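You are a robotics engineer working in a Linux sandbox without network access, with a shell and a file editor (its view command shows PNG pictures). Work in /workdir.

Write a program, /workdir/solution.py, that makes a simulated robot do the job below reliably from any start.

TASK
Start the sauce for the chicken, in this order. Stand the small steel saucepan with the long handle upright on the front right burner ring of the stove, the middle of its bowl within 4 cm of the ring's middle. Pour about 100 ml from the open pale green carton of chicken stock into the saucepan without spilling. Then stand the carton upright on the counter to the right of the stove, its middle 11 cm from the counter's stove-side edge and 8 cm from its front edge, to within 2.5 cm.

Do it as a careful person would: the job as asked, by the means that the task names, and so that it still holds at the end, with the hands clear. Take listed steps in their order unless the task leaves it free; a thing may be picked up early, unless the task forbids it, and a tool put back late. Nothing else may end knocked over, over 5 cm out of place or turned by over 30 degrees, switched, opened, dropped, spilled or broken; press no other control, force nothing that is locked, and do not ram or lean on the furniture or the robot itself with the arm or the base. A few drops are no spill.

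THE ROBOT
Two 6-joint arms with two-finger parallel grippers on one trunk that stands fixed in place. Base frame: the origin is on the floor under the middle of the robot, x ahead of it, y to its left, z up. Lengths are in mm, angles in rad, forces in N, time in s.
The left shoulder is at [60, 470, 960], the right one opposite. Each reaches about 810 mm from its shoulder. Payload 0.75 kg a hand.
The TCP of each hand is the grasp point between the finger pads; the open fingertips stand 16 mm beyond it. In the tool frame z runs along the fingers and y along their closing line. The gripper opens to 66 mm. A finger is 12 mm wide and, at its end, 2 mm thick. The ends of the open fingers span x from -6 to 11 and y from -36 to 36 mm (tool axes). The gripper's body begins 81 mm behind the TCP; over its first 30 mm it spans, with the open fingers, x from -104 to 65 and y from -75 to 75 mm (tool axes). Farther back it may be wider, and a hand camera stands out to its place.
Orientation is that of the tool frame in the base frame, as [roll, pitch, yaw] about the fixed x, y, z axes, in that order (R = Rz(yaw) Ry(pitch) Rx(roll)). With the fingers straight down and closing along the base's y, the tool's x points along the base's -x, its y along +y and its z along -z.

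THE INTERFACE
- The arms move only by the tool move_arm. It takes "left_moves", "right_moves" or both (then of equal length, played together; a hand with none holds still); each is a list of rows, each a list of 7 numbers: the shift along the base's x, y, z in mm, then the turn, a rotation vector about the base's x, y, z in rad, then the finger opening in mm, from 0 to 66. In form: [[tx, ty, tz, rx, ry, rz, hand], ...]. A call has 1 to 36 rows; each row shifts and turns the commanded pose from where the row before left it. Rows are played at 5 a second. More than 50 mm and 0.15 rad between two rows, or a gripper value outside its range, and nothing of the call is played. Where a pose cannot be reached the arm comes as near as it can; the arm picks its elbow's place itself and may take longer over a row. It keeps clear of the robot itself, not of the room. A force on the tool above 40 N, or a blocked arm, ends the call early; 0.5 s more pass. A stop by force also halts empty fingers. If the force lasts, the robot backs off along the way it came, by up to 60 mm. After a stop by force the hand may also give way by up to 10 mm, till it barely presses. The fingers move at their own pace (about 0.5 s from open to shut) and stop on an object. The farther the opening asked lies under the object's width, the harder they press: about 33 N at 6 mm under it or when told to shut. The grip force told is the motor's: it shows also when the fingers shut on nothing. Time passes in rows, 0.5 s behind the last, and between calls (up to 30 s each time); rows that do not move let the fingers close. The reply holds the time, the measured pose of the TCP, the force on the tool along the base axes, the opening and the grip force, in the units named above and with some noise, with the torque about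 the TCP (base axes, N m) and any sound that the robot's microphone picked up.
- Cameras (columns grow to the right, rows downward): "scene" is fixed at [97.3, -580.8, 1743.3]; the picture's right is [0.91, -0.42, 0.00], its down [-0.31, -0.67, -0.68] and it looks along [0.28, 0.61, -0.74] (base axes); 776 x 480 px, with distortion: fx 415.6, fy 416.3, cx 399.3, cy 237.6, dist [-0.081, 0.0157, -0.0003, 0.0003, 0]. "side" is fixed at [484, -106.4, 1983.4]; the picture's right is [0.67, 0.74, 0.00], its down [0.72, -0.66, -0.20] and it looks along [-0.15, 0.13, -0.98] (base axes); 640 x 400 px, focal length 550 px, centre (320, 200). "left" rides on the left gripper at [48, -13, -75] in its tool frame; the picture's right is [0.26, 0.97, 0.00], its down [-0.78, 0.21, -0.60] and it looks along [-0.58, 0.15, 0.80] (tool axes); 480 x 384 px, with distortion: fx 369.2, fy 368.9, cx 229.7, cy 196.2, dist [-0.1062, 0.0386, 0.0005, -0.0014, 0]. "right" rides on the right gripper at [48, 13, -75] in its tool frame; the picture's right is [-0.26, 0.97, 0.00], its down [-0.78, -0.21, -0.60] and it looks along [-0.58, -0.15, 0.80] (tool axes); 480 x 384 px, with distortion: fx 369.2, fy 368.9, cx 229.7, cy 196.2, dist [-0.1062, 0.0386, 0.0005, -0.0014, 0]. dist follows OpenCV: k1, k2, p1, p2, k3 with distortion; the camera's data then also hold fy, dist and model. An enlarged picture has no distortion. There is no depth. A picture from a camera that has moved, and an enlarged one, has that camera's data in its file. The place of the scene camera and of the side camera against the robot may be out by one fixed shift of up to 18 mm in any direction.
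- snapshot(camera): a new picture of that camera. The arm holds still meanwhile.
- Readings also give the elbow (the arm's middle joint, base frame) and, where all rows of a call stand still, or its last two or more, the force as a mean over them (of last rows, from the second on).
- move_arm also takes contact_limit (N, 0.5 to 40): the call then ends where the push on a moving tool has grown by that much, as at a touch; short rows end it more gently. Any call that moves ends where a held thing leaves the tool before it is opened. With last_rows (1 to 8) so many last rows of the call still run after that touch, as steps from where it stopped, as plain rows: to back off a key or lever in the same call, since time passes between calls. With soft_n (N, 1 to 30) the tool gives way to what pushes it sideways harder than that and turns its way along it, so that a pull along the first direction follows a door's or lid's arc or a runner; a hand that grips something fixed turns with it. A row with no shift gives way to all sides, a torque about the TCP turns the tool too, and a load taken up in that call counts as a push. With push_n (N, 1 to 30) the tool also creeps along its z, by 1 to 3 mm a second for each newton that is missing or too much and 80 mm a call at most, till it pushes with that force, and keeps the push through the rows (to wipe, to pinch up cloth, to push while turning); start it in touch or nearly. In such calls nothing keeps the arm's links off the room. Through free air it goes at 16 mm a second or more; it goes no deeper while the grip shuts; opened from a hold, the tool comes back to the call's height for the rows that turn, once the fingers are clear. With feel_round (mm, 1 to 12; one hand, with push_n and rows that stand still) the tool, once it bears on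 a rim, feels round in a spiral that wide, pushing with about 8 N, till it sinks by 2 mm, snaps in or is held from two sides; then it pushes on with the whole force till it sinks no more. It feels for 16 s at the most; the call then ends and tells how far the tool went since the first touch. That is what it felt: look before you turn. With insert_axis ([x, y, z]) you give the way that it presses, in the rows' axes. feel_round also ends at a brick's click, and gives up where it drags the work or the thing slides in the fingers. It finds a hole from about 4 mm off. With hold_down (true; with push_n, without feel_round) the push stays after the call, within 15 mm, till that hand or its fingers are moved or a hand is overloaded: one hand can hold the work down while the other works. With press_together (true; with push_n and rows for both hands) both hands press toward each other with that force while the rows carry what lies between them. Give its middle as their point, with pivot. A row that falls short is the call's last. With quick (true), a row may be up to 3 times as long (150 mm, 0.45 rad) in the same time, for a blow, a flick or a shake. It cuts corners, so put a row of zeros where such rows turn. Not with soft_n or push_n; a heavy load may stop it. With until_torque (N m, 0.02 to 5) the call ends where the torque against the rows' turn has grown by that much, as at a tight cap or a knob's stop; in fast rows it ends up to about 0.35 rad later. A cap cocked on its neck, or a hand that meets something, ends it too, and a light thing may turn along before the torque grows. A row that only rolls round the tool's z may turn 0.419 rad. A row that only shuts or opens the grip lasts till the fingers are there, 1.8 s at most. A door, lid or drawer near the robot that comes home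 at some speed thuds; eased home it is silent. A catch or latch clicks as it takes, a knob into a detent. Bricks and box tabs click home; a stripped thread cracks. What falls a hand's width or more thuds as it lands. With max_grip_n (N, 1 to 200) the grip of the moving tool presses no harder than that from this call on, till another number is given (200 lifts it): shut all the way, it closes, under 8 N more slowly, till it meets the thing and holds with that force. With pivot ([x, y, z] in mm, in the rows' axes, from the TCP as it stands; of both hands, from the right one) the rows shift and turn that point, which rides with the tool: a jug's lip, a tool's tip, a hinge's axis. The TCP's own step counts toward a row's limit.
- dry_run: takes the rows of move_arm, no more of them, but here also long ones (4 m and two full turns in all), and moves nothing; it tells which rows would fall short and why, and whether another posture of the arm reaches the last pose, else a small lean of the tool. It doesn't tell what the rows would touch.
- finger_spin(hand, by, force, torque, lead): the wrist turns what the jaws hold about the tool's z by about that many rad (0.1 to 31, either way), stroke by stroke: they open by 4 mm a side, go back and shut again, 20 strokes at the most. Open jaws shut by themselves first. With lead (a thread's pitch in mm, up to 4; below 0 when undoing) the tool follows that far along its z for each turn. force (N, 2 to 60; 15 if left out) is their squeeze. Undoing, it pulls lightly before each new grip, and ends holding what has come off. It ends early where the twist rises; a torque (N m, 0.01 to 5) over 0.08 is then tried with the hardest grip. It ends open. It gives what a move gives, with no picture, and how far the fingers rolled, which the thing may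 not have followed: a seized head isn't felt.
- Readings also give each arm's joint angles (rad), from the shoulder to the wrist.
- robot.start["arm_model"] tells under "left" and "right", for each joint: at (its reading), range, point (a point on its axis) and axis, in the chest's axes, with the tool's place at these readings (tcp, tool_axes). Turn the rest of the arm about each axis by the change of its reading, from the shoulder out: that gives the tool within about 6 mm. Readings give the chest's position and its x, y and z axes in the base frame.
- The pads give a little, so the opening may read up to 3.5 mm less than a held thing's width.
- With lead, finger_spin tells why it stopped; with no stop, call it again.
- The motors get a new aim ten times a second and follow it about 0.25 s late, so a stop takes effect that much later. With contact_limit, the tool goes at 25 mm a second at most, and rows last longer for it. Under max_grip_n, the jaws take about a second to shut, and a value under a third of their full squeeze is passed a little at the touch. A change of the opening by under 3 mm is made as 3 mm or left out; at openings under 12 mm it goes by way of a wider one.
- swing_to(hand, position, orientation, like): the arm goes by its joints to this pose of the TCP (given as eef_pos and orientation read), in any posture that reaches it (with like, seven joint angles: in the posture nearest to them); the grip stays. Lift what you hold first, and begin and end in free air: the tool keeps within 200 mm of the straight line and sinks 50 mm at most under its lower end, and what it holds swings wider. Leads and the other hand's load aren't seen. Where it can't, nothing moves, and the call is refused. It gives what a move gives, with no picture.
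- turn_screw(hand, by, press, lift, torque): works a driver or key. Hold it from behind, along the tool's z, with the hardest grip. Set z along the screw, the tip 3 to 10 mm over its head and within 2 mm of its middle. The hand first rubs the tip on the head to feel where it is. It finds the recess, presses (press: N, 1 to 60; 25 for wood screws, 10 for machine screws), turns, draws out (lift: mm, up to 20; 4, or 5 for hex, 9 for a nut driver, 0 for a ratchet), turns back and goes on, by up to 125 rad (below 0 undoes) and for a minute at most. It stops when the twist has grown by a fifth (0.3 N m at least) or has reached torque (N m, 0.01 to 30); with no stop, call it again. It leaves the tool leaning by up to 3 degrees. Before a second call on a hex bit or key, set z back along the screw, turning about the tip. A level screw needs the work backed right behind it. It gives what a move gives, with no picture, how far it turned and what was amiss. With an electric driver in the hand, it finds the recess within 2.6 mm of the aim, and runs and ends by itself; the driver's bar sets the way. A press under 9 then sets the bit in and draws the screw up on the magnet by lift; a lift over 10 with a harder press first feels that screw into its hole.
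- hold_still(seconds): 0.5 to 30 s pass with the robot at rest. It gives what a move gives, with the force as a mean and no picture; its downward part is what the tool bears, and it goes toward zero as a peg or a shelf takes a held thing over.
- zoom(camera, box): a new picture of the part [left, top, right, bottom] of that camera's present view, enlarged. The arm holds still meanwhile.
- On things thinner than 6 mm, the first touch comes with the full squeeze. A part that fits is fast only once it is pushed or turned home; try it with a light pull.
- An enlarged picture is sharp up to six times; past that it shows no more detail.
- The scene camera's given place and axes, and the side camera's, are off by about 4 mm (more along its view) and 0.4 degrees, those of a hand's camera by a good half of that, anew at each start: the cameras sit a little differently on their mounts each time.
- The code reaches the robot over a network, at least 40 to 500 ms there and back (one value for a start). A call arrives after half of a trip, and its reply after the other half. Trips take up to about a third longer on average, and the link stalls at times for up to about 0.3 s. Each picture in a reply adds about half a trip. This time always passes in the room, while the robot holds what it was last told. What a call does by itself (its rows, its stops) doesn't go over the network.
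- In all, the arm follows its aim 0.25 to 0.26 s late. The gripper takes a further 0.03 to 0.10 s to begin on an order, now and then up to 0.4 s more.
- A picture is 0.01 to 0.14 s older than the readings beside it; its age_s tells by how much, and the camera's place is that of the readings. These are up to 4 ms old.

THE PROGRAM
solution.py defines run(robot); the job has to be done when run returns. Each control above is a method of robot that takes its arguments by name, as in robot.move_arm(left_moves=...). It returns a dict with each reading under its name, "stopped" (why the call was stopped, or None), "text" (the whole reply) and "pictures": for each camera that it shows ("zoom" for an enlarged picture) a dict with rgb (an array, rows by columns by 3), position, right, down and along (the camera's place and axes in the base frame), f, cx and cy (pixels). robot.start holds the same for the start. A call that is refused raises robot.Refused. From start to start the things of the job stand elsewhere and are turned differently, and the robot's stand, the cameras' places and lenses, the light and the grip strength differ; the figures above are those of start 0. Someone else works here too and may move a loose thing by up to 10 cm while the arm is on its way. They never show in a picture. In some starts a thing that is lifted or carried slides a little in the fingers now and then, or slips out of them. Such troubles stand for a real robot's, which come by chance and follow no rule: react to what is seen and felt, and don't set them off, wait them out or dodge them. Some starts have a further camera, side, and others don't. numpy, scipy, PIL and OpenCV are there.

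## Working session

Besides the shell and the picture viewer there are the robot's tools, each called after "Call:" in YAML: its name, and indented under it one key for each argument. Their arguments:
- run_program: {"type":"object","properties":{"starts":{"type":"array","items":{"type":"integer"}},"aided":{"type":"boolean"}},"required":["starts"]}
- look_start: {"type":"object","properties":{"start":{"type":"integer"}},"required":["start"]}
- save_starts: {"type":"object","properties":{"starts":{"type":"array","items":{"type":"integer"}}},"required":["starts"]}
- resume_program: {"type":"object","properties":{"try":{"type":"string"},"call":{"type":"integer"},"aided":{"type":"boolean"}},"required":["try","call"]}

Start 0 reads:
t: 0.0
left_eef_pos: [297.2, 193.7, 1210.2]
left_orientation: [3.133, -0.005, 3.142]
left_wrist_force: [1.0, -0.9, 1.1]
left_torque: [0.04, 0.03, -0.01]
left_gripper_width: 66.1
left_grasp_force: 0.1
left_joint angles: [0.86, 0.197, 0.0, 0.78, 0.0, 2.173, 0.86]
left_elbow: [136.0, 381.2, 1241.9]
right_eef_pos: [300.7, -470.6, 1158.3]
right_orientation: [-3.14, -0.005, -3.142]
right_wrist_force: [-0.6, -0.9, -1.0]
right_torque: [0.0, -0.03, -0.02]
right_gripper_width: 66.1
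right_grasp_force: 0.0
right_joint angles: [-0.002, -0.335, 0.0, 1.583, -0.002, 1.901, -0.003]
right_elbow: [17.0, -470.1, 1262.9]
chest position: [0.1, 0.1, 960.0]
chest axes: [[1.0, 0.0, 0.0], [0.0, 1.0, 0.0], [0.0, 0.0, 1.0]]
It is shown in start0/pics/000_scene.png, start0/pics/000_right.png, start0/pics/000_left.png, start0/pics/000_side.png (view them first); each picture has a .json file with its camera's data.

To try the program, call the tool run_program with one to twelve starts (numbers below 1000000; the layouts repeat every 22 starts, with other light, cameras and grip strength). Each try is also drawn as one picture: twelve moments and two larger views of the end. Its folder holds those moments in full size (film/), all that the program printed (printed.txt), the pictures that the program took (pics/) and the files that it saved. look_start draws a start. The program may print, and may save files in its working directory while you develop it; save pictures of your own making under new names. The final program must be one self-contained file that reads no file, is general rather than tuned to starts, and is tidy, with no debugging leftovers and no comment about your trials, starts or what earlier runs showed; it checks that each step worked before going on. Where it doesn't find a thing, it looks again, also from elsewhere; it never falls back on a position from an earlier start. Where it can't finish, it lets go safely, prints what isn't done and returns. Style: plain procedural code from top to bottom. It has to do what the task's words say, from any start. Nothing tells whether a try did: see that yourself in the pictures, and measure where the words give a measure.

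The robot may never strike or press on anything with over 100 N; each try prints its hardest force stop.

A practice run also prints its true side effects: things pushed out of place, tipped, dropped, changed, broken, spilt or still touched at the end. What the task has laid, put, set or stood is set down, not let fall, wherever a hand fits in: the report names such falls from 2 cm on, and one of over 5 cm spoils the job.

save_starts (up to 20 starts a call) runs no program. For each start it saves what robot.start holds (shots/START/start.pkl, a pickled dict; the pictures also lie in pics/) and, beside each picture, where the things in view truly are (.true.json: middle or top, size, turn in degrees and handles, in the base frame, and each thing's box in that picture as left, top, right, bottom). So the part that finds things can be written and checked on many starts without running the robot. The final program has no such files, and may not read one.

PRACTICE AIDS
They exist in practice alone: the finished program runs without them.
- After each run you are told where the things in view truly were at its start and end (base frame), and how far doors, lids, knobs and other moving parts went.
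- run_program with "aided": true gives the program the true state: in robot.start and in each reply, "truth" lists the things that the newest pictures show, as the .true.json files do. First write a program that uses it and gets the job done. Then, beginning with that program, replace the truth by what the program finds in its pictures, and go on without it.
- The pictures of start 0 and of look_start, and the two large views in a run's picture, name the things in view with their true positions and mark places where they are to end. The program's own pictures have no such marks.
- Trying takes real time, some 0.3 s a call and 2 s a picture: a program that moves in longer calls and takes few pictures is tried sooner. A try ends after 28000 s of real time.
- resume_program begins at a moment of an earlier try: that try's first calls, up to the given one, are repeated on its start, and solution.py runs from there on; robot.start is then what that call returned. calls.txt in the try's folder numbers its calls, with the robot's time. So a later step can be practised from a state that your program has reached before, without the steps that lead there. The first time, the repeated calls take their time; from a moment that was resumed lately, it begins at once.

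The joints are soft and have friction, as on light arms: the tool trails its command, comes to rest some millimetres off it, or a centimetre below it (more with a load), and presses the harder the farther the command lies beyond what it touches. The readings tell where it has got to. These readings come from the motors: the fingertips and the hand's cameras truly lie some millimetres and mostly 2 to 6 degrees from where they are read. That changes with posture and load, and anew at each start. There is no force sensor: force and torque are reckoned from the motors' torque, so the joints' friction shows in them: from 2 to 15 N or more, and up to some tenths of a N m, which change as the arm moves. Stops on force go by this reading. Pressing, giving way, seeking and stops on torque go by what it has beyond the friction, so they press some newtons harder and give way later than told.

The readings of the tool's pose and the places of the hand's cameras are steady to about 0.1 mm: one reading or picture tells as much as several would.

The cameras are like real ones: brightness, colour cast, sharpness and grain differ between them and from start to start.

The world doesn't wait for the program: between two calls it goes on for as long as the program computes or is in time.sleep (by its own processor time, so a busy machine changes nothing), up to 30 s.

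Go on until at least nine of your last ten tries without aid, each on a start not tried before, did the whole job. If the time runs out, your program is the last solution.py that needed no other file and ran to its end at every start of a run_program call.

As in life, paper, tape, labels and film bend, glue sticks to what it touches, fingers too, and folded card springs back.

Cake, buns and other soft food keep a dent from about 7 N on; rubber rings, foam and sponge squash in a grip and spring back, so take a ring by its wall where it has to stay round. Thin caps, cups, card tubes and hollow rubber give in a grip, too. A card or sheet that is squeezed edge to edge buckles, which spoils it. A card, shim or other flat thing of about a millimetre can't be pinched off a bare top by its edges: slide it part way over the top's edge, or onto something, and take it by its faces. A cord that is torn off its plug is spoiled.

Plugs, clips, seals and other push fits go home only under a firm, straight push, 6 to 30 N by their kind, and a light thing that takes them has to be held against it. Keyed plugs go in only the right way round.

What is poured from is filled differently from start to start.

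```bash
cd /workdir; ls -laR . | head -60; for f in start0/pics/*.json; do echo $f; cat $f; echo; done; nproc; free -g; python3 -c "import cv2, scipy, numpy, sys; print(cv2.__version__, scipy.__version__, numpy.__version__, sys.version)"
```

```text
.:
total 16
drwxr-xr-x  4 agent agent 4096 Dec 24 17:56 .
drwxr-xr-x 22 root  root  4096 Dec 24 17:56 ..
drwxr-xr-x  2 agent agent 4096 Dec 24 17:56 pics
drwxr-xr-x  3 agent agent 4096 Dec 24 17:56 start0

./pics:
total 8
drwxr-xr-x 2 agent agent 4096 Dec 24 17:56 .
drwxr-xr-x 4 agent agent 4096 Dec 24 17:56 ..

./start0:
total 12
drwxr-xr-x 3 agent agent 4096 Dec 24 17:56 .
drwxr-xr-x 4 agent agent 4096 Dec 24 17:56 ..
drwxr-xr-x 2 agent agent 4096 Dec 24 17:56 pics

./start0/pics:
total 1548
drwxr-xr-x 2 agent agent   4096 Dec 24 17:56 .
drwxr-xr-x 3 agent agent   4096 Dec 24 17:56 ..
-rw-r--r-- 1 agent agent    274 Jan  1  1970 000_left.json
-rw-r--r-- 1 agent agent 232319 Jan  1  1970 000_left.png
-rw-r--r-- 1 agent agent    277 Jan  1  1970 000_right.json
-rw-r--r-- 1 agent agent 276498 Jan  1  1970 000_right.png
-rw-r--r-- 1 agent agent    271 Jan  1  1970 000_scene.json
-rw-r--r-- 1 agent agent 590145 Jan  1  1970 000_scene.png
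-rw-r--r-- 1 agent agent    195 Jan  1  1970 000_side.json
-rw-r--r-- 1 agent agent 452469 Jan  1  1970 000_side.png
start0/pics/000_left.json
{"position": [249.8, 181.2, 1284.9], "right": [-0.2563, 0.9665, 0.0091], "down": [0.7795, 0.2012, 0.5932], "along": [0.5715, 0.1591, -0.805], "f": 369.2, "cx": 229.7, "cy": 196.2, "fy": 368.9, "dist": [-0.1062, 0.0386, 0.0005, -0.0014, 0], "model": "radial", "age_s": 0.133}
start0/pics/000_right.json
{"position": [252.9, -457.6, 1233.0], "right": [0.2549, 0.967, -0.0035], "down": [0.7801, -0.2035, 0.5917], "along": [0.5714, -0.1535, -0.8062], "f": 369.2, "cx": 229.7, "cy": 196.2, "fy": 368.9, "dist": [-0.1062, 0.0386, 0.0005, -0.0014, 0], "model": "radial", "age_s": 0.107}
start0/pics/000_scene.json
{"position": [97.3, -580.8, 1743.3], "right": [0.9086, -0.4176, 0.0], "down": [-0.308, -0.67, -0.6755], "along": [0.2821, 0.6137, -0.7374], "f": 415.6, "cx": 399.3, "cy": 237.6, "fy": 416.3, "dist": [-0.081, 0.0157, -0.0003, 0.0003, 0], "model": "radial", "age_s": 0.111}
start0/pics/000_side.json
{"position": [484.0, -106.4, 1983.4], "right": [0.6737, 0.739, 0.0], "down": [0.7243, -0.6602, -0.1987], "along": [-0.1469, 0.1339, -0.9801], "f": 549.5, "cx": 320.0, "cy": 200.0, "age_s": 0.131}
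2
               total        used        free      shared  buff/cache   available
Mem:               3           0           3           0           0           3
Swap:              0           0           0
4.12.0 1.16.1 2.3.5 3.13.15 (main, Aug  5 2026, 12:25:43) [GCC 15.3.0]
```

View /workdir/start0/pics/000_scene.png

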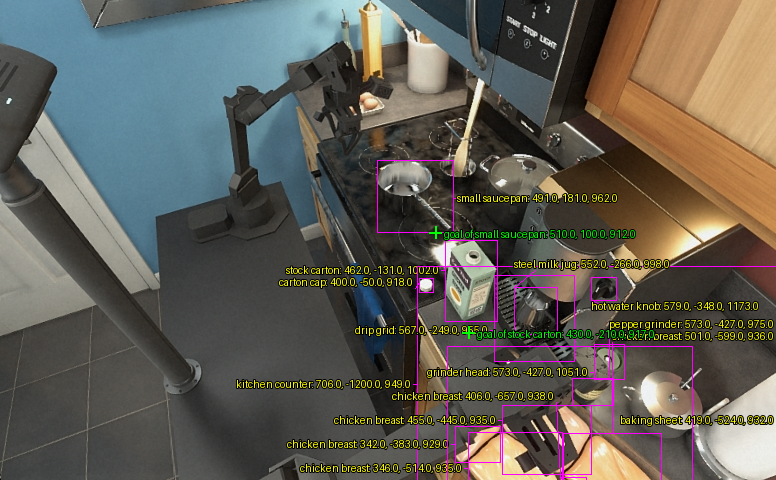

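View /workdir/start0/pics/000_right.png

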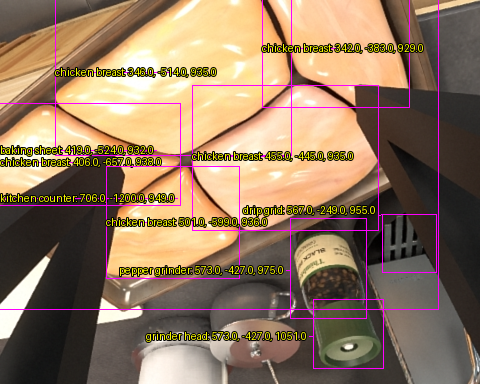

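View /workdir/start0/pics/000_left.png

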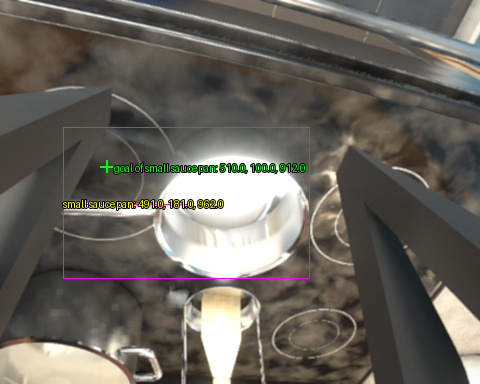

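View /workdir/start0/pics/000_side.png

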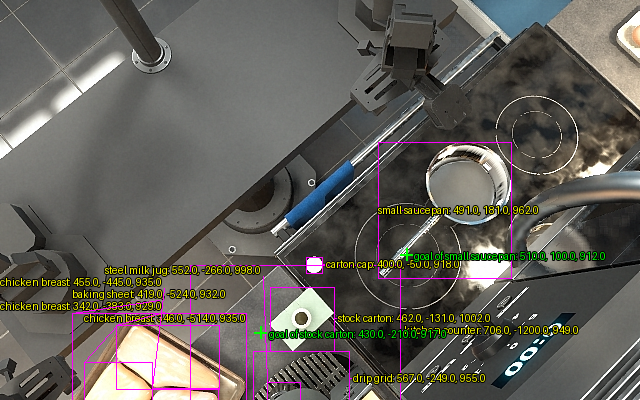

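Call:
save_starts:
  starts: [0,1,2,3,4,5,6,7,8,9,10,11,12,13,14,15,16,17,18,19]

```text
shots/0: start.pkl, pics/000_scene.true.json, pics/000_right.true.json, pics/000_left.true.json, pics/000_side.true.json
shots/1: start.pkl, pics/000_scene.true.json, pics/000_right.true.json, pics/000_left.true.json, pics/000_side.true.json
shots/2: start.pkl, pics/000_scene.true.json, pics/000_right.true.json, pics/000_left.true.json, pics/000_side.true.json
shots/3: start.pkl, pics/000_scene.true.json, pics/000_right.true.json, pics/000_left.true.json, pics/000_side.true.json
shots/4: start.pkl, pics/000_scene.true.json, pics/000_right.true.json, pics/000_left.true.json, pics/000_side.true.json
shots/5: start.pkl, pics/000_scene.true.json, pics/000_right.true.json, pics/000_left.true.json, pics/000_side.true.json
shots/6: start.pkl, pics/000_scene.true.json, pics/000_right.true.json, pics/000_left.true.json, pics/000_side.true.json
shots/7: start.pkl, pics/000_scene.true.json, pics/000_right.true.json, pics/000_left.true.json, pics/000_side.true.json
shots/8: start.pkl, pics/000_scene.true.json, pics/000_right.true.json, pics/000_left.true.json, pics/000_side.true.json
shots/9: start.pkl, pics/000_scene.true.json, pics/000_right.true.json, pics/000_left.true.json, pics/000_side.true.json
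shots/10: start.pkl, pics/000_scene.true.json, pics/000_right.true.json, pics/000_left.true.json, pics/000_side.true.json
shots/11: start.pkl, pics/000_scene.true.json, pics/000_right.true.json, pics/000_left.true.json, pics/000_side.true.json
shots/12: start.pkl, pics/000_scene.true.json, pics/000_right.true.json, pics/000_left.true.json, pics/000_side.true.json
shots/13: start.pkl, pics/000_scene.true.json, pics/000_right.true.json, pics/000_left.true.json, pics/000_side.true.json
shots/14: start.pkl, pics/000_scene.true.json, pics/000_right.true.json, pics/000_left.true.json, pics/000_side.true.json
shots/15: start.pkl, pics/000_scene.true.json, pics/000_right.true.json, pics/000_left.true.json, pics/000_side.true.json
shots/16: start.pkl, pics/000_scene.true.json, pics/000_right.true.json, pics/000_left.true.json, pics/000_side.true.json
shots/17: start.pkl, pics/000_scene.true.json, pics/000_right.true.json, pics/000_left.true.json, pics/000_side.true.json
shots/18: start.pkl, pics/000_scene.true.json, pics/000_right.true.json, pics/000_left.true.json, pics/000_side.true.json
shots/19: start.pkl, pics/000_scene.true.json, pics/000_right.true.json, pics/000_left.true.json, pics/000_side.true.json
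```

Call:
save_starts:
  starts: [20,21,22,23,24,25,26,27,28,29,30,31,32,33,34,35,36,37,38,39]

```text
shots/20: start.pkl, pics/000_scene.true.json, pics/000_right.true.json, pics/000_left.true.json, pics/000_side.true.json
shots/21: start.pkl, pics/000_scene.true.json, pics/000_right.true.json, pics/000_left.true.json, pics/000_side.true.json
shots/22: start.pkl, pics/000_scene.true.json, pics/000_right.true.json, pics/000_left.true.json, pics/000_side.true.json
shots/23: start.pkl, pics/000_scene.true.json, pics/000_right.true.json, pics/000_left.true.json, pics/000_side.true.json
shots/24: start.pkl, pics/000_scene.true.json, pics/000_right.true.json, pics/000_left.true.json, pics/000_side.true.json
shots/25: start.pkl, pics/000_scene.true.json, pics/000_right.true.json, pics/000_left.true.json, pics/000_side.true.json
shots/26: start.pkl, pics/000_scene.true.json, pics/000_right.true.json, pics/000_left.true.json, pics/000_side.true.json
shots/27: start.pkl, pics/000_scene.true.json, pics/000_right.true.json, pics/000_left.true.json, pics/000_side.true.json
shots/28: start.pkl, pics/000_scene.true.json, pics/000_right.true.json, pics/000_left.true.json, pics/000_side.true.json
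shots/29: start.pkl, pics/000_scene.true.json, pics/000_right.true.json, pics/000_left.true.json, pics/000_side.true.json
shots/30: start.pkl, pics/000_scene.true.json, pics/000_right.true.json, pics/000_left.true.json, pics/000_side.true.json
shots/31: start.pkl, pics/000_scene.true.json, pics/000_right.true.json, pics/000_left.true.json, pics/000_side.true.json
shots/32: start.pkl, pics/000_scene.true.json, pics/000_right.true.json, pics/000_left.true.json, pics/000_side.true.json
shots/33: start.pkl, pics/000_scene.true.json, pics/000_right.true.json, pics/000_left.true.json, pics/000_side.true.json
shots/34: start.pkl, pics/000_scene.true.json, pics/000_right.true.json, pics/000_left.true.json, pics/000_side.true.json
shots/35: start.pkl, pics/000_scene.true.json, pics/000_right.true.json, pics/000_left.true.json, pics/000_side.true.json
shots/36: start.pkl, pics/000_scene.true.json, pics/000_right.true.json, pics/000_left.true.json, pics/000_side.true.json
shots/37: start.pkl, pics/000_scene.true.json, pics/000_right.true.json, pics/000_left.true.json, pics/000_side.true.json
shots/38: start.pkl, pics/000_scene.true.json, pics/000_right.true.json, pics/000_left.true.json, pics/000_side.true.json
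shots/39: start.pkl, pics/000_scene.true.json, pics/000_right.true.json, pics/000_left.true.json, pics/000_side.true.json
```

```bash
cd /workdir; ls shots/0 shots/0/pics; for f in shots/0/pics/*.true.json; do echo $f; cat $f; echo; done; python3 -c "
import pickle
d=pickle.load(open('shots/0/start.pkl','rb'))
for k,v in d.items():
    if k=='pictures':
        for c,p in v.items(): print(c,{a:(b if a!='rgb' else b.shape) for a,b in p.items()})
    else: print(k,repr(v))
"
```

```text
shots/0:
pics
start.pkl

shots/0/pics:
000_left.json
000_left.png
000_left.true.json
000_right.json
000_right.png
000_right.true.json
000_scene.json
000_scene.png
000_scene.true.json
000_side.json
000_side.png
000_side.true.json
shots/0/pics/000_left.true.json
{"time_s": 0.0, "things": [{"name": "small saucepan", "centre": [491.0, 181.0, 962.0], "size": [320.0, 154.0, 99.0], "yaw": -87.0, "tilt": 0, "foot_top_z": [912.0, 1011.0], "handles": [[497.0, 82.0, 997.0]], "box": [63, 127, 309, 278]}, {"name": "front right burner", "top": [510.0, 100.0, 912.0], "size": [210.0, 210.0], "yaw": -90.0}, {"name": "stock carton", "centre": [462.0, -131.0, 1002.0], "size": [90.0, 58.0, 177.0], "yaw": -90.0, "tilt": 0, "foot_top_z": [914.0, 1091.0]}, {"name": "kitchen counter", "centre": [706.0, -1200.0, 949.0], "size": [2200.0, 708.0, 130.0], "yaw": -90.0, "tilt": 0, "foot_top_z": [884.0, 1014.0]}, {"name": "chicken breast", "centre": [346.0, -514.0, 935.0], "corners": [[407.0, -554.0, 933.0], [367.0, -429.0, 929.0], [283.0, -453.0, 926.0], [334.0, -621.0, 929.0]], "top_z": 954.0}, {"name": "chicken breast", "centre": [342.0, -383.0, 929.0], "corners": [[433.0, -349.0, 932.0], [434.0, -325.0, 924.0], [258.0, -380.0, 928.0], [283.0, -440.0, 927.0]], "top_z": 942.0}, {"name": "baking sheet", "centre": [419.0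, -524.0, 932.0], "size": [420.0, 265.0, 25.0], "yaw": -72.0, "tilt": 2, "foot_top_z": [914.0, 951.0]}, {"name": "chicken breast", "centre": [455.0, -445.0, 935.0], "corners": [[524.0, -500.0, 934.0], [473.0, -357.0, 928.0], [386.0, -408.0, 929.0], [419.0, -527.0, 932.0]], "top_z": 954.0}, {"name": "grinder head", "centre": [573.0, -427.0, 1051.0], "handles": [[573.0, -427.0, 1050.0]], "moves": "turns", "axis": [0.0, 0.0, 1.0], "pivot": [573.0, -427.0, 913.0], "now": 0.0, "shut_open": [0.0, 360.0]}, {"name": "hot water knob", "centre": [579.0, -348.0, 1173.0], "handles": [[569.0, -348.0, 1173.0]], "moves": "turns", "axis": [1.0, 0.0, 0.0], "pivot": [590.0, -348.0, 1173.0], "now": 0.0, "shut_open": [0.0, 90.0]}, {"name": "chicken breast", "centre": [406.0, -657.0, 938.0], "corners": [[466.0, -698.0, 936.0], [428.0, -554.0, 932.0], [343.0, -628.0, 934.0], [371.0, -734.0, 941.0]], "top_z": 956.0}, {"name": "chicken breast", "centre": [501.0, -599.0, 936.0], "corners": [[562.0, -641.0, 934.0], [530.0, -514.0, 934.0], [432.0, -544.0, 935.0], [481.0, -701.0, 931.0]], "top_z": 953.0}, {"name": "pepper grinder", "centre": [573.0, -427.0, 975.0], "size": [61.0, 61.0, 122.0], "yaw": -38.0, "tilt": 0, "foot_top_z": [914.0, 1036.0]}, {"name": "steel milk jug", "centre": [552.0, -266.0, 998.0], "size": [95.0, 68.0, 82.0], "yaw": -85.0, "tilt": 0, "foot_top_z": [957.0, 1039.0]}, {"name": "carton cap", "centre": [400.0, -50.0, 918.0], "size": [31.0, 31.0, 13.0], "yaw": -90.0, "tilt": 0, "foot_top_z": [912.0, 925.0]}, {"name": "drip grid", "centre": [567.0, -249.0, 955.0], "size": [224.0, 130.0, 3.0], "yaw": -90.0, "tilt": 0, "foot_top_z": [954.0, 957.0]}]}
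shots/0/pics/000_right.true.json
{"time_s": 0.0, "things": [{"name": "small saucepan", "centre": [491.0, 181.0, 962.0], "size": [320.0, 154.0, 99.0], "yaw": -87.0, "tilt": 0, "foot_top_z": [912.0, 1011.0], "handles": [[497.0, 82.0, 997.0]]}, {"name": "front right burner", "top": [510.0, 100.0, 912.0], "size": [210.0, 210.0], "yaw": -90.0}, {"name": "stock carton", "centre": [462.0, -131.0, 1002.0], "size": [90.0, 58.0, 177.0], "yaw": -90.0, "tilt": 0, "foot_top_z": [914.0, 1091.0]}, {"name": "kitchen counter", "centre": [706.0, -1200.0, 949.0], "size": [2200.0, 708.0, 130.0], "yaw": -90.0, "tilt": 0, "foot_top_z": [884.0, 1014.0], "box": [-25, -7, 482, 400]}, {"name": "chicken breast", "centre": [346.0, -514.0, 935.0], "corners": [[407.0, -554.0, 933.0], [367.0, -429.0, 929.0], [283.0, -453.0, 926.0], [334.0, -621.0, 929.0]], "top_z": 954.0, "box": [55, -13, 291, 155]}, {"name": "chicken breast", "centre": [342.0, -383.0, 929.0], "corners": [[433.0, -349.0, 932.0], [434.0, -325.0, 924.0], [258.0, -380.0, 928.0], [283.0, -440.0, 927.0]], "top_z": 942.0, "box": [262, -13, 409, 107]}, {"name": "baking sheet", "centre": [419.0, -524.0, 932.0], "size": [420.0, 265.0, 25.0], "yaw": -72.0, "tilt": 2, "foot_top_z": [914.0, 951.0], "box": [-28, -8, 438, 309]}, {"name": "chicken breast", "centre": [455.0, -445.0, 935.0], "corners": [[524.0, -500.0, 934.0], [473.0, -357.0, 928.0], [386.0, -408.0, 929.0], [419.0, -527.0, 932.0]], "top_z": 954.0, "box": [192, 85, 378, 230]}, {"name": "grinder head", "centre": [573.0, -427.0, 1051.0], "handles": [[573.0, -427.0, 1050.0]], "moves": "turns", "axis": [0.0, 0.0, 1.0], "pivot": [573.0, -427.0, 913.0], "now": 0.0, "shut_open": [0.0, 360.0], "box": [313, 299, 383, 368]}, {"name": "hot water knob", "centre": [579.0, -348.0, 1173.0], "handles":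 [[569.0, -348.0, 1173.0]], "moves": "turns", "axis": [1.0, 0.0, 0.0], "pivot": [590.0, -348.0, 1173.0], "now": 0.0, "shut_open": [0.0, 90.0]}, {"name": "chicken breast", "centre": [406.0, -657.0, 938.0], "corners": [[466.0, -698.0, 936.0], [428.0, -554.0, 932.0], [343.0, -628.0, 934.0], [371.0, -734.0, 941.0]], "top_z": 956.0, "box": [-30, 103, 180, 205]}, {"name": "chicken breast", "centre": [501.0, -599.0, 936.0], "corners": [[562.0, -641.0, 934.0], [530.0, -514.0, 934.0], [432.0, -544.0, 935.0], [481.0, -701.0, 931.0]], "top_z": 953.0, "box": [106, 166, 239, 278]}, {"name": "pepper grinder", "centre": [573.0, -427.0, 975.0], "size": [61.0, 61.0, 122.0], "yaw": -38.0, "tilt": 0, "foot_top_z": [914.0, 1036.0], "box": [290, 218, 366, 318]}, {"name": "steel milk jug", "centre": [552.0, -266.0, 998.0], "size": [95.0, 68.0, 82.0], "yaw": -85.0, "tilt": 0, "foot_top_z": [957.0, 1039.0]}, {"name": "carton cap", "centre": [400.0, -50.0, 918.0], "size": [31.0, 31.0, 13.0], "yaw": -90.0, "tilt": 0, "foot_top_z": [912.0, 925.0]}, {"name": "drip grid", "centre": [567.0, -249.0, 955.0], "size": [224.0, 130.0, 3.0], "yaw": -90.0, "tilt": 0, "foot_top_z": [954.0, 957.0], "box": [382, 214, 436, 272]}]}
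shots/0/pics/000_scene.true.json
{"time_s": 0.0, "things": [{"name": "small saucepan", "centre": [491.0, 181.0, 962.0], "size": [320.0, 154.0, 99.0], "yaw": -87.0, "tilt": 0, "foot_top_z": [912.0, 1011.0], "handles": [[497.0, 82.0, 997.0]], "box": [377, 160, 453, 232]}, {"name": "front right burner", "top": [510.0, 100.0, 912.0], "size": [210.0, 210.0], "yaw": -90.0}, {"name": "stock carton", "centre": [462.0, -131.0, 1002.0], "size": [90.0, 58.0, 177.0], "yaw": -90.0, "tilt": 0, "foot_top_z": [914.0, 1091.0], "box": [445, 240, 497, 321]}, {"name": "kitchen counter", "centre": [706.0, -1200.0, 949.0], "size": [2200.0, 708.0, 130.0], "yaw": -90.0, "tilt": 0, "foot_top_z": [884.0, 1014.0], "box": [417, 266, 807, 501]}, {"name": "chicken breast", "centre": [346.0, -514.0, 935.0], "corners": [[407.0, -554.0, 933.0], [367.0, -429.0, 929.0], [283.0, -453.0, 926.0], [334.0, -621.0, 929.0]], "top_z": 954.0, "box": [468, 432, 562, 500]}, {"name": "chicken breast", "centre": [342.0, -383.0, 929.0], "corners": [[433.0, -349.0, 932.0], [434.0, -325.0, 924.0], [258.0, -380.0, 928.0], [283.0, -440.0, 927.0]], "top_z": 942.0, "box": [455, 426, 500, 462]}, {"name": "baking sheet", "centre": [419.0, -524.0, 932.0], "size": [420.0, 265.0, 25.0], "yaw": -72.0, "tilt": 2, "foot_top_z": [914.0, 951.0], "box": [447, 346, 692, 500]}, {"name": "chicken breast", "centre": [455.0, -445.0, 935.0], "corners": [[524.0, -500.0, 934.0], [473.0, -357.0, 928.0], [386.0, -408.0, 929.0], [419.0, -527.0, 932.0]], "top_z": 954.0, "box": [502, 405, 591, 474]}, {"name": "grinder head", "centre": [573.0, -427.0, 1051.0], "handles": [[573.0, -427.0, 1050.0]], "moves": "turns", "axis": [0.0, 0.0, 1.0], "pivot": [573.0, -427.0, 913.0], "now": 0.0, "shut_open": [0.0, 360.0], "box": [594, 344, 624, 379]}, {"name":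 "hot water knob", "centre": [579.0, -348.0, 1173.0], "handles": [[569.0, -348.0, 1173.0]], "moves": "turns", "axis": [1.0, 0.0, 0.0], "pivot": [590.0, -348.0, 1173.0], "now": 0.0, "shut_open": [0.0, 90.0], "box": [591, 277, 616, 300]}, {"name": "chicken breast", "centre": [406.0, -657.0, 938.0], "corners": [[466.0, -698.0, 936.0], [428.0, -554.0, 932.0], [343.0, -628.0, 934.0], [371.0, -734.0, 941.0]], "top_z": 956.0, "box": [560, 477, 586, 498]}, {"name": "chicken breast", "centre": [501.0, -599.0, 936.0], "corners": [[562.0, -641.0, 934.0], [530.0, -514.0, 934.0], [432.0, -544.0, 935.0], [481.0, -701.0, 931.0]], "top_z": 953.0, "box": [563, 433, 661, 498]}, {"name": "pepper grinder", "centre": [573.0, -427.0, 975.0], "size": [61.0, 61.0, 122.0], "yaw": -38.0, "tilt": 0, "foot_top_z": [914.0, 1036.0], "box": [572, 378, 613, 405]}, {"name": "steel milk jug", "centre": [552.0, -266.0, 998.0], "size": [95.0, 68.0, 82.0], "yaw": -85.0, "tilt": 0, "foot_top_z": [957.0, 1039.0], "box": [514, 287, 557, 334]}, {"name": "carton cap", "centre": [400.0, -50.0, 918.0], "size": [31.0, 31.0, 13.0], "yaw": -90.0, "tilt": 0, "foot_top_z": [912.0, 925.0], "box": [419, 278, 433, 292]}, {"name": "drip grid", "centre": [567.0, -249.0, 955.0], "size": [224.0, 130.0, 3.0], "yaw": -90.0, "tilt": 0, "foot_top_z": [954.0, 957.0], "box": [494, 275, 574, 361]}]}
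shots/0/pics/000_side.true.json
{"time_s": 0.0, "things": [{"name": "small saucepan", "centre": [491.0, 181.0, 962.0], "size": [320.0, 154.0, 99.0], "yaw": -87.0, "tilt": 0, "foot_top_z": [912.0, 1011.0], "handles": [[497.0, 82.0, 997.0]], "box": [378, 142, 511, 278]}, {"name": "front right burner", "top": [510.0, 100.0, 912.0], "size": [210.0, 210.0], "yaw": -90.0}, {"name": "stock carton", "centre": [462.0, -131.0, 1002.0], "size": [90.0, 58.0, 177.0], "yaw": -90.0, "tilt": 0, "foot_top_z": [914.0, 1091.0], "box": [270, 287, 334, 351]}, {"name": "kitchen counter", "centre": [706.0, -1200.0, 949.0], "size": [2200.0, 708.0, 130.0], "yaw": -90.0, "tilt": 0, "foot_top_z": [884.0, 1014.0], "box": [190, 265, 400, 400]}, {"name": "chicken breast", "centre": [346.0, -514.0, 935.0], "corners": [[407.0, -554.0, 933.0], [367.0, -429.0, 929.0], [283.0, -453.0, 926.0], [334.0, -621.0, 929.0]], "top_z": 954.0, "box": [84, 362, 152, 400]}, {"name": "chicken breast", "centre": [342.0, -383.0, 929.0], "corners": [[433.0, -349.0, 932.0], [434.0, -325.0, 924.0], [258.0, -380.0, 928.0], [283.0, -440.0, 927.0]], "top_z": 942.0, "box": [116, 325, 219, 389]}, {"name": "baking sheet", "centre": [419.0, -524.0, 932.0], "size": [420.0, 265.0, 25.0], "yaw": -72.0, "tilt": 2, "foot_top_z": [914.0, 951.0], "box": [72, 313, 246, 400]}, {"name": "chicken breast", "centre": [455.0, -445.0, 935.0], "corners": [[524.0, -500.0, 934.0], [473.0, -357.0, 928.0], [386.0, -408.0, 929.0], [419.0, -527.0, 932.0]], "top_z": 954.0, "box": [152, 388, 218, 400]}, {"name": "grinder head", "centre": [573.0, -427.0, 1051.0], "handles": [[573.0, -427.0, 1050.0]], "moves": "turns", "axis": [0.0, 0.0, 1.0], "pivot": [573.0, -427.0, 913.0], "now": 0.0, "shut_open": [0.0, 360.0]}, {"name": "hot water knob", "centre": [579.0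, -348.0, 1173.0], "handles": [[569.0, -348.0, 1173.0]], "moves": "turns", "axis": [1.0, 0.0, 0.0], "pivot": [590.0, -348.0, 1173.0], "now": 0.0, "shut_open": [0.0, 90.0]}, {"name": "chicken breast", "centre": [406.0, -657.0, 938.0], "corners": [[466.0, -698.0, 936.0], [428.0, -554.0, 932.0], [343.0, -628.0, 934.0], [371.0, -734.0, 941.0]], "top_z": 956.0}, {"name": "chicken breast", "centre": [501.0, -599.0, 936.0], "corners": [[562.0, -641.0, 934.0], [530.0, -514.0, 934.0], [432.0, -544.0, 935.0], [481.0, -701.0, 931.0]], "top_z": 953.0}, {"name": "pepper grinder", "centre": [573.0, -427.0, 975.0], "size": [61.0, 61.0, 122.0], "yaw": -38.0, "tilt": 0, "foot_top_z": [914.0, 1036.0]}, {"name": "steel milk jug", "centre": [552.0, -266.0, 998.0], "size": [95.0, 68.0, 82.0], "yaw": -85.0, "tilt": 0, "foot_top_z": [957.0, 1039.0], "box": [267, 382, 300, 400]}, {"name": "carton cap", "centre": [400.0, -50.0, 918.0], "size": [31.0, 31.0, 13.0], "yaw": -90.0, "tilt": 0, "foot_top_z": [912.0, 925.0], "box": [306, 257, 322, 273]}, {"name": "drip grid", "centre": [567.0, -249.0, 955.0], "size": [224.0, 130.0, 3.0], "yaw": -90.0, "tilt": 0, "foot_top_z": [954.0, 957.0], "box": [253, 351, 349, 400]}]}
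stopped None
text 't: 0.0\nleft_eef_pos: [297.2, 193.7, 1210.2]\nleft_orientation: [3.133, -0.005, 3.142]\nleft_wrist_force: [1.0, -0.9, 1.1]\nleft_torque: [0.04, 0.03, -0.01]\nleft_gripper_width: 66.1\nleft_grasp_force: 0.1\nleft_joint angles: [0.86, 0.197, 0.0, 0.78, 0.0, 2.173, 0.86]\nleft_elbow: [136.0, 381.2, 1241.9]\nright_eef_pos: [300.7, -470.6, 1158.3]\nright_orientation: [-3.14, -0.005, -3.142]\nright_wrist_force: [-0.6, -0.9, -1.0]\nright_torque: [0.0, -0.03, -0.02]\nright_gripper_width: 66.1\nright_grasp_force: 0.0\nright_joint angles: [-0.002, -0.335, 0.0, 1.583, -0.002, 1.901, -0.003]\nright_elbow: [17.0, -470.1, 1262.9]\nchest position: [0.1, 0.1, 960.0]\nchest axes: [[1.0, 0.0, 0.0], [0.0, 1.0, 0.0], [0.0, 0.0, 1.0]]'
t 0.0
left_eef_pos [297.2, 193.7, 1210.2]
left_orientation [3.133, -0.005, 3.142]
left_wrist_force [1.0, -0.9, 1.1]
left_torque [0.04, 0.03, -0.01]
left_gripper_width 66.1
left_grasp_force 0.1
left_joint angles [0.86, 0.197, 0.0, 0.78, 0.0, 2.173, 0.86]
left_elbow [136.0, 381.2, 1241.9]
right_eef_pos [300.7, -470.6, 1158.3]
right_orientation [-3.14, -0.005, -3.142]
right_wrist_force [-0.6, -0.9, -1.0]
right_torque [0.0, -0.03, -0.02]
right_gripper_width 66.1
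right_grasp_force 0.0
right_joint angles [-0.002, -0.335, 0.0, 1.583, -0.002, 1.901, -0.003]
right_elbow [17.0, -470.1, 1262.9]
chest position [0.1, 0.1, 960.0]
chest axes [[1.0, 0.0, 0.0], [0.0, 1.0, 0.0], [0.0, 0.0, 1.0]]
scene {'position': array([  97.3, -580.8, 1743.3]), 'right': array([ 0.9086, -0.4176,  0.    ]), 'down': array([-0.308 , -0.67  , -0.6755]), 'along': array([ 0.2821,  0.6137, -0.7374]), 'f': 415.6, 'cx': 399.3, 'cy': 237.6, 'fy': 416.3, 'dist': array([-0.081 ,  0.0157, -0.0003,  0.0003,  0.    ]), 'model': 'radial', 'age_s': 0.111, 'rgb': (480, 776, 3)}
right {'position': array([ 252.9, -457.6, 1233. ]), 'right': array([ 0.2549,  0.967 , -0.0035]), 'down': array([ 0.7801, -0.2035,  0.5917]), 'along': array([ 0.5714, -0.1535, -0.8062]), 'f': 369.2, 'cx': 229.7, 'cy': 196.2, 'fy': 368.9, 'dist': array([-0.1062,  0.0386,  0.0005, -0.0014,  0.    ]), 'model': 'radial', 'age_s': 0.107, 'rgb': (384, 480, 3)}
left {'position': array([ 249.8,  181.2, 1284.9]), 'right': array([-0.2563,  0.9665,  0.0091]), 'down': array([0.7795, 0.2012, 0.5932]), 'along': array([ 0.5715,  0.1591, -0.805 ]), 'f': 369.2, 'cx': 229.7, 'cy': 196.2, 'fy': 368.9, 'dist': array([-0.1062,  0.0386,  0.0005, -0.0014,  0.    ]), 'model': 'radial', 'age_s': 0.133, 'rgb': (384, 480, 3)}
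side {'position': array([ 484. , -106.4, 1983.4]), 'right': array([0.6737, 0.739 , 0.    ]), 'down': array([ 0.7243, -0.6602, -0.1987]), 'along': array([-0.1469,  0.1339, -0.9801]), 'f': 549.5, 'cx': 320.0, 'cy': 200.0, 'age_s': 0.131, 'rgb': (400, 640, 3)}
arm_model {'left': {'at': [0.86132, 0.19775, 0.00017, 0.78103, -0.00035, 2.17346, 0.8601], 'range': [[-3.05433, 3.05433], [-1.81514, 1.22173], [0.0, 0.0], [0.03491, 3.10669], [-3.05433, 3.05433], [-1.8326, 2.19911], [-3.05433, 3.05433]], 'point': [[60.0, 470.0, -48.1], [60.0, 470.0, 0.0], [60.0, 470.0, 0.0], [136.4, 381.0, 282.5], [244.5, 255.1, 394.1], [298.6, 192.1, 449.9], [297.9, 193.0, 345.2]], 'axis': [[0.0, 0.0, -1.0], [0.7587, 0.6514, 0.0], [0.0, 0.0, 0.0], [0.7587, 0.6514, 0.0], [-0.5405, 0.6295, -0.5581], [0.7586, 0.6516, 0.0003], [0.0066, -0.0081, 0.9999]], 'slides': [False, False, False, False, False, False, False], 'tcp': [297.3, 193.8, 250.2], 'tool_axes': [[-1.0, 0.0002, 0.0058], [0.0003, 1.0, 0.0081], [-0.0058, 0.0081, -1.0]]}, 'right': {'at': [-0.00087, -0.33545, 0.0, 1.58354, -0.0014, 1.90031, -0.00279], 'range': [[-3.05433, 3.05433], [-1.81514, 1.22173], [0.0, 0.0], [0.03491, 3.10669], [-3.05433, 3.05433], [-1.8326, 2.19911], [-3.05433, 3.05433]], 'point': [[60.0, -470.0, -48.0], [60.0, -470.0, 0.0], [60.0, -470.0, 0.0], [17.5, -470.0, 302.9], [207.1, -470.1, 366.3], [302.0, -470.2, 398.0], [301.3, -470.4, 293.3]], 'axis': [[0.0, 0.0, 1.0], [0.0009, 1.0, 0.0], [0.0, 0.0, 0.0], [0.0009, 1.0, 0.0], [0.9484, -0.0009, 0.3172], [0.0014, 1.0, -0.0014], [-0.0067, -0.0013, -1.0]], 'slides': [False, False, False, False, False, False, False], 'tcp': [300.7, -470.5, 198.3], 'tool_axes': [[-1.0, -0.0007, 0.0059], [-0.0007, 1.0, -0.0013], [-0.0059, -0.0013, -1.0]]}}
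```

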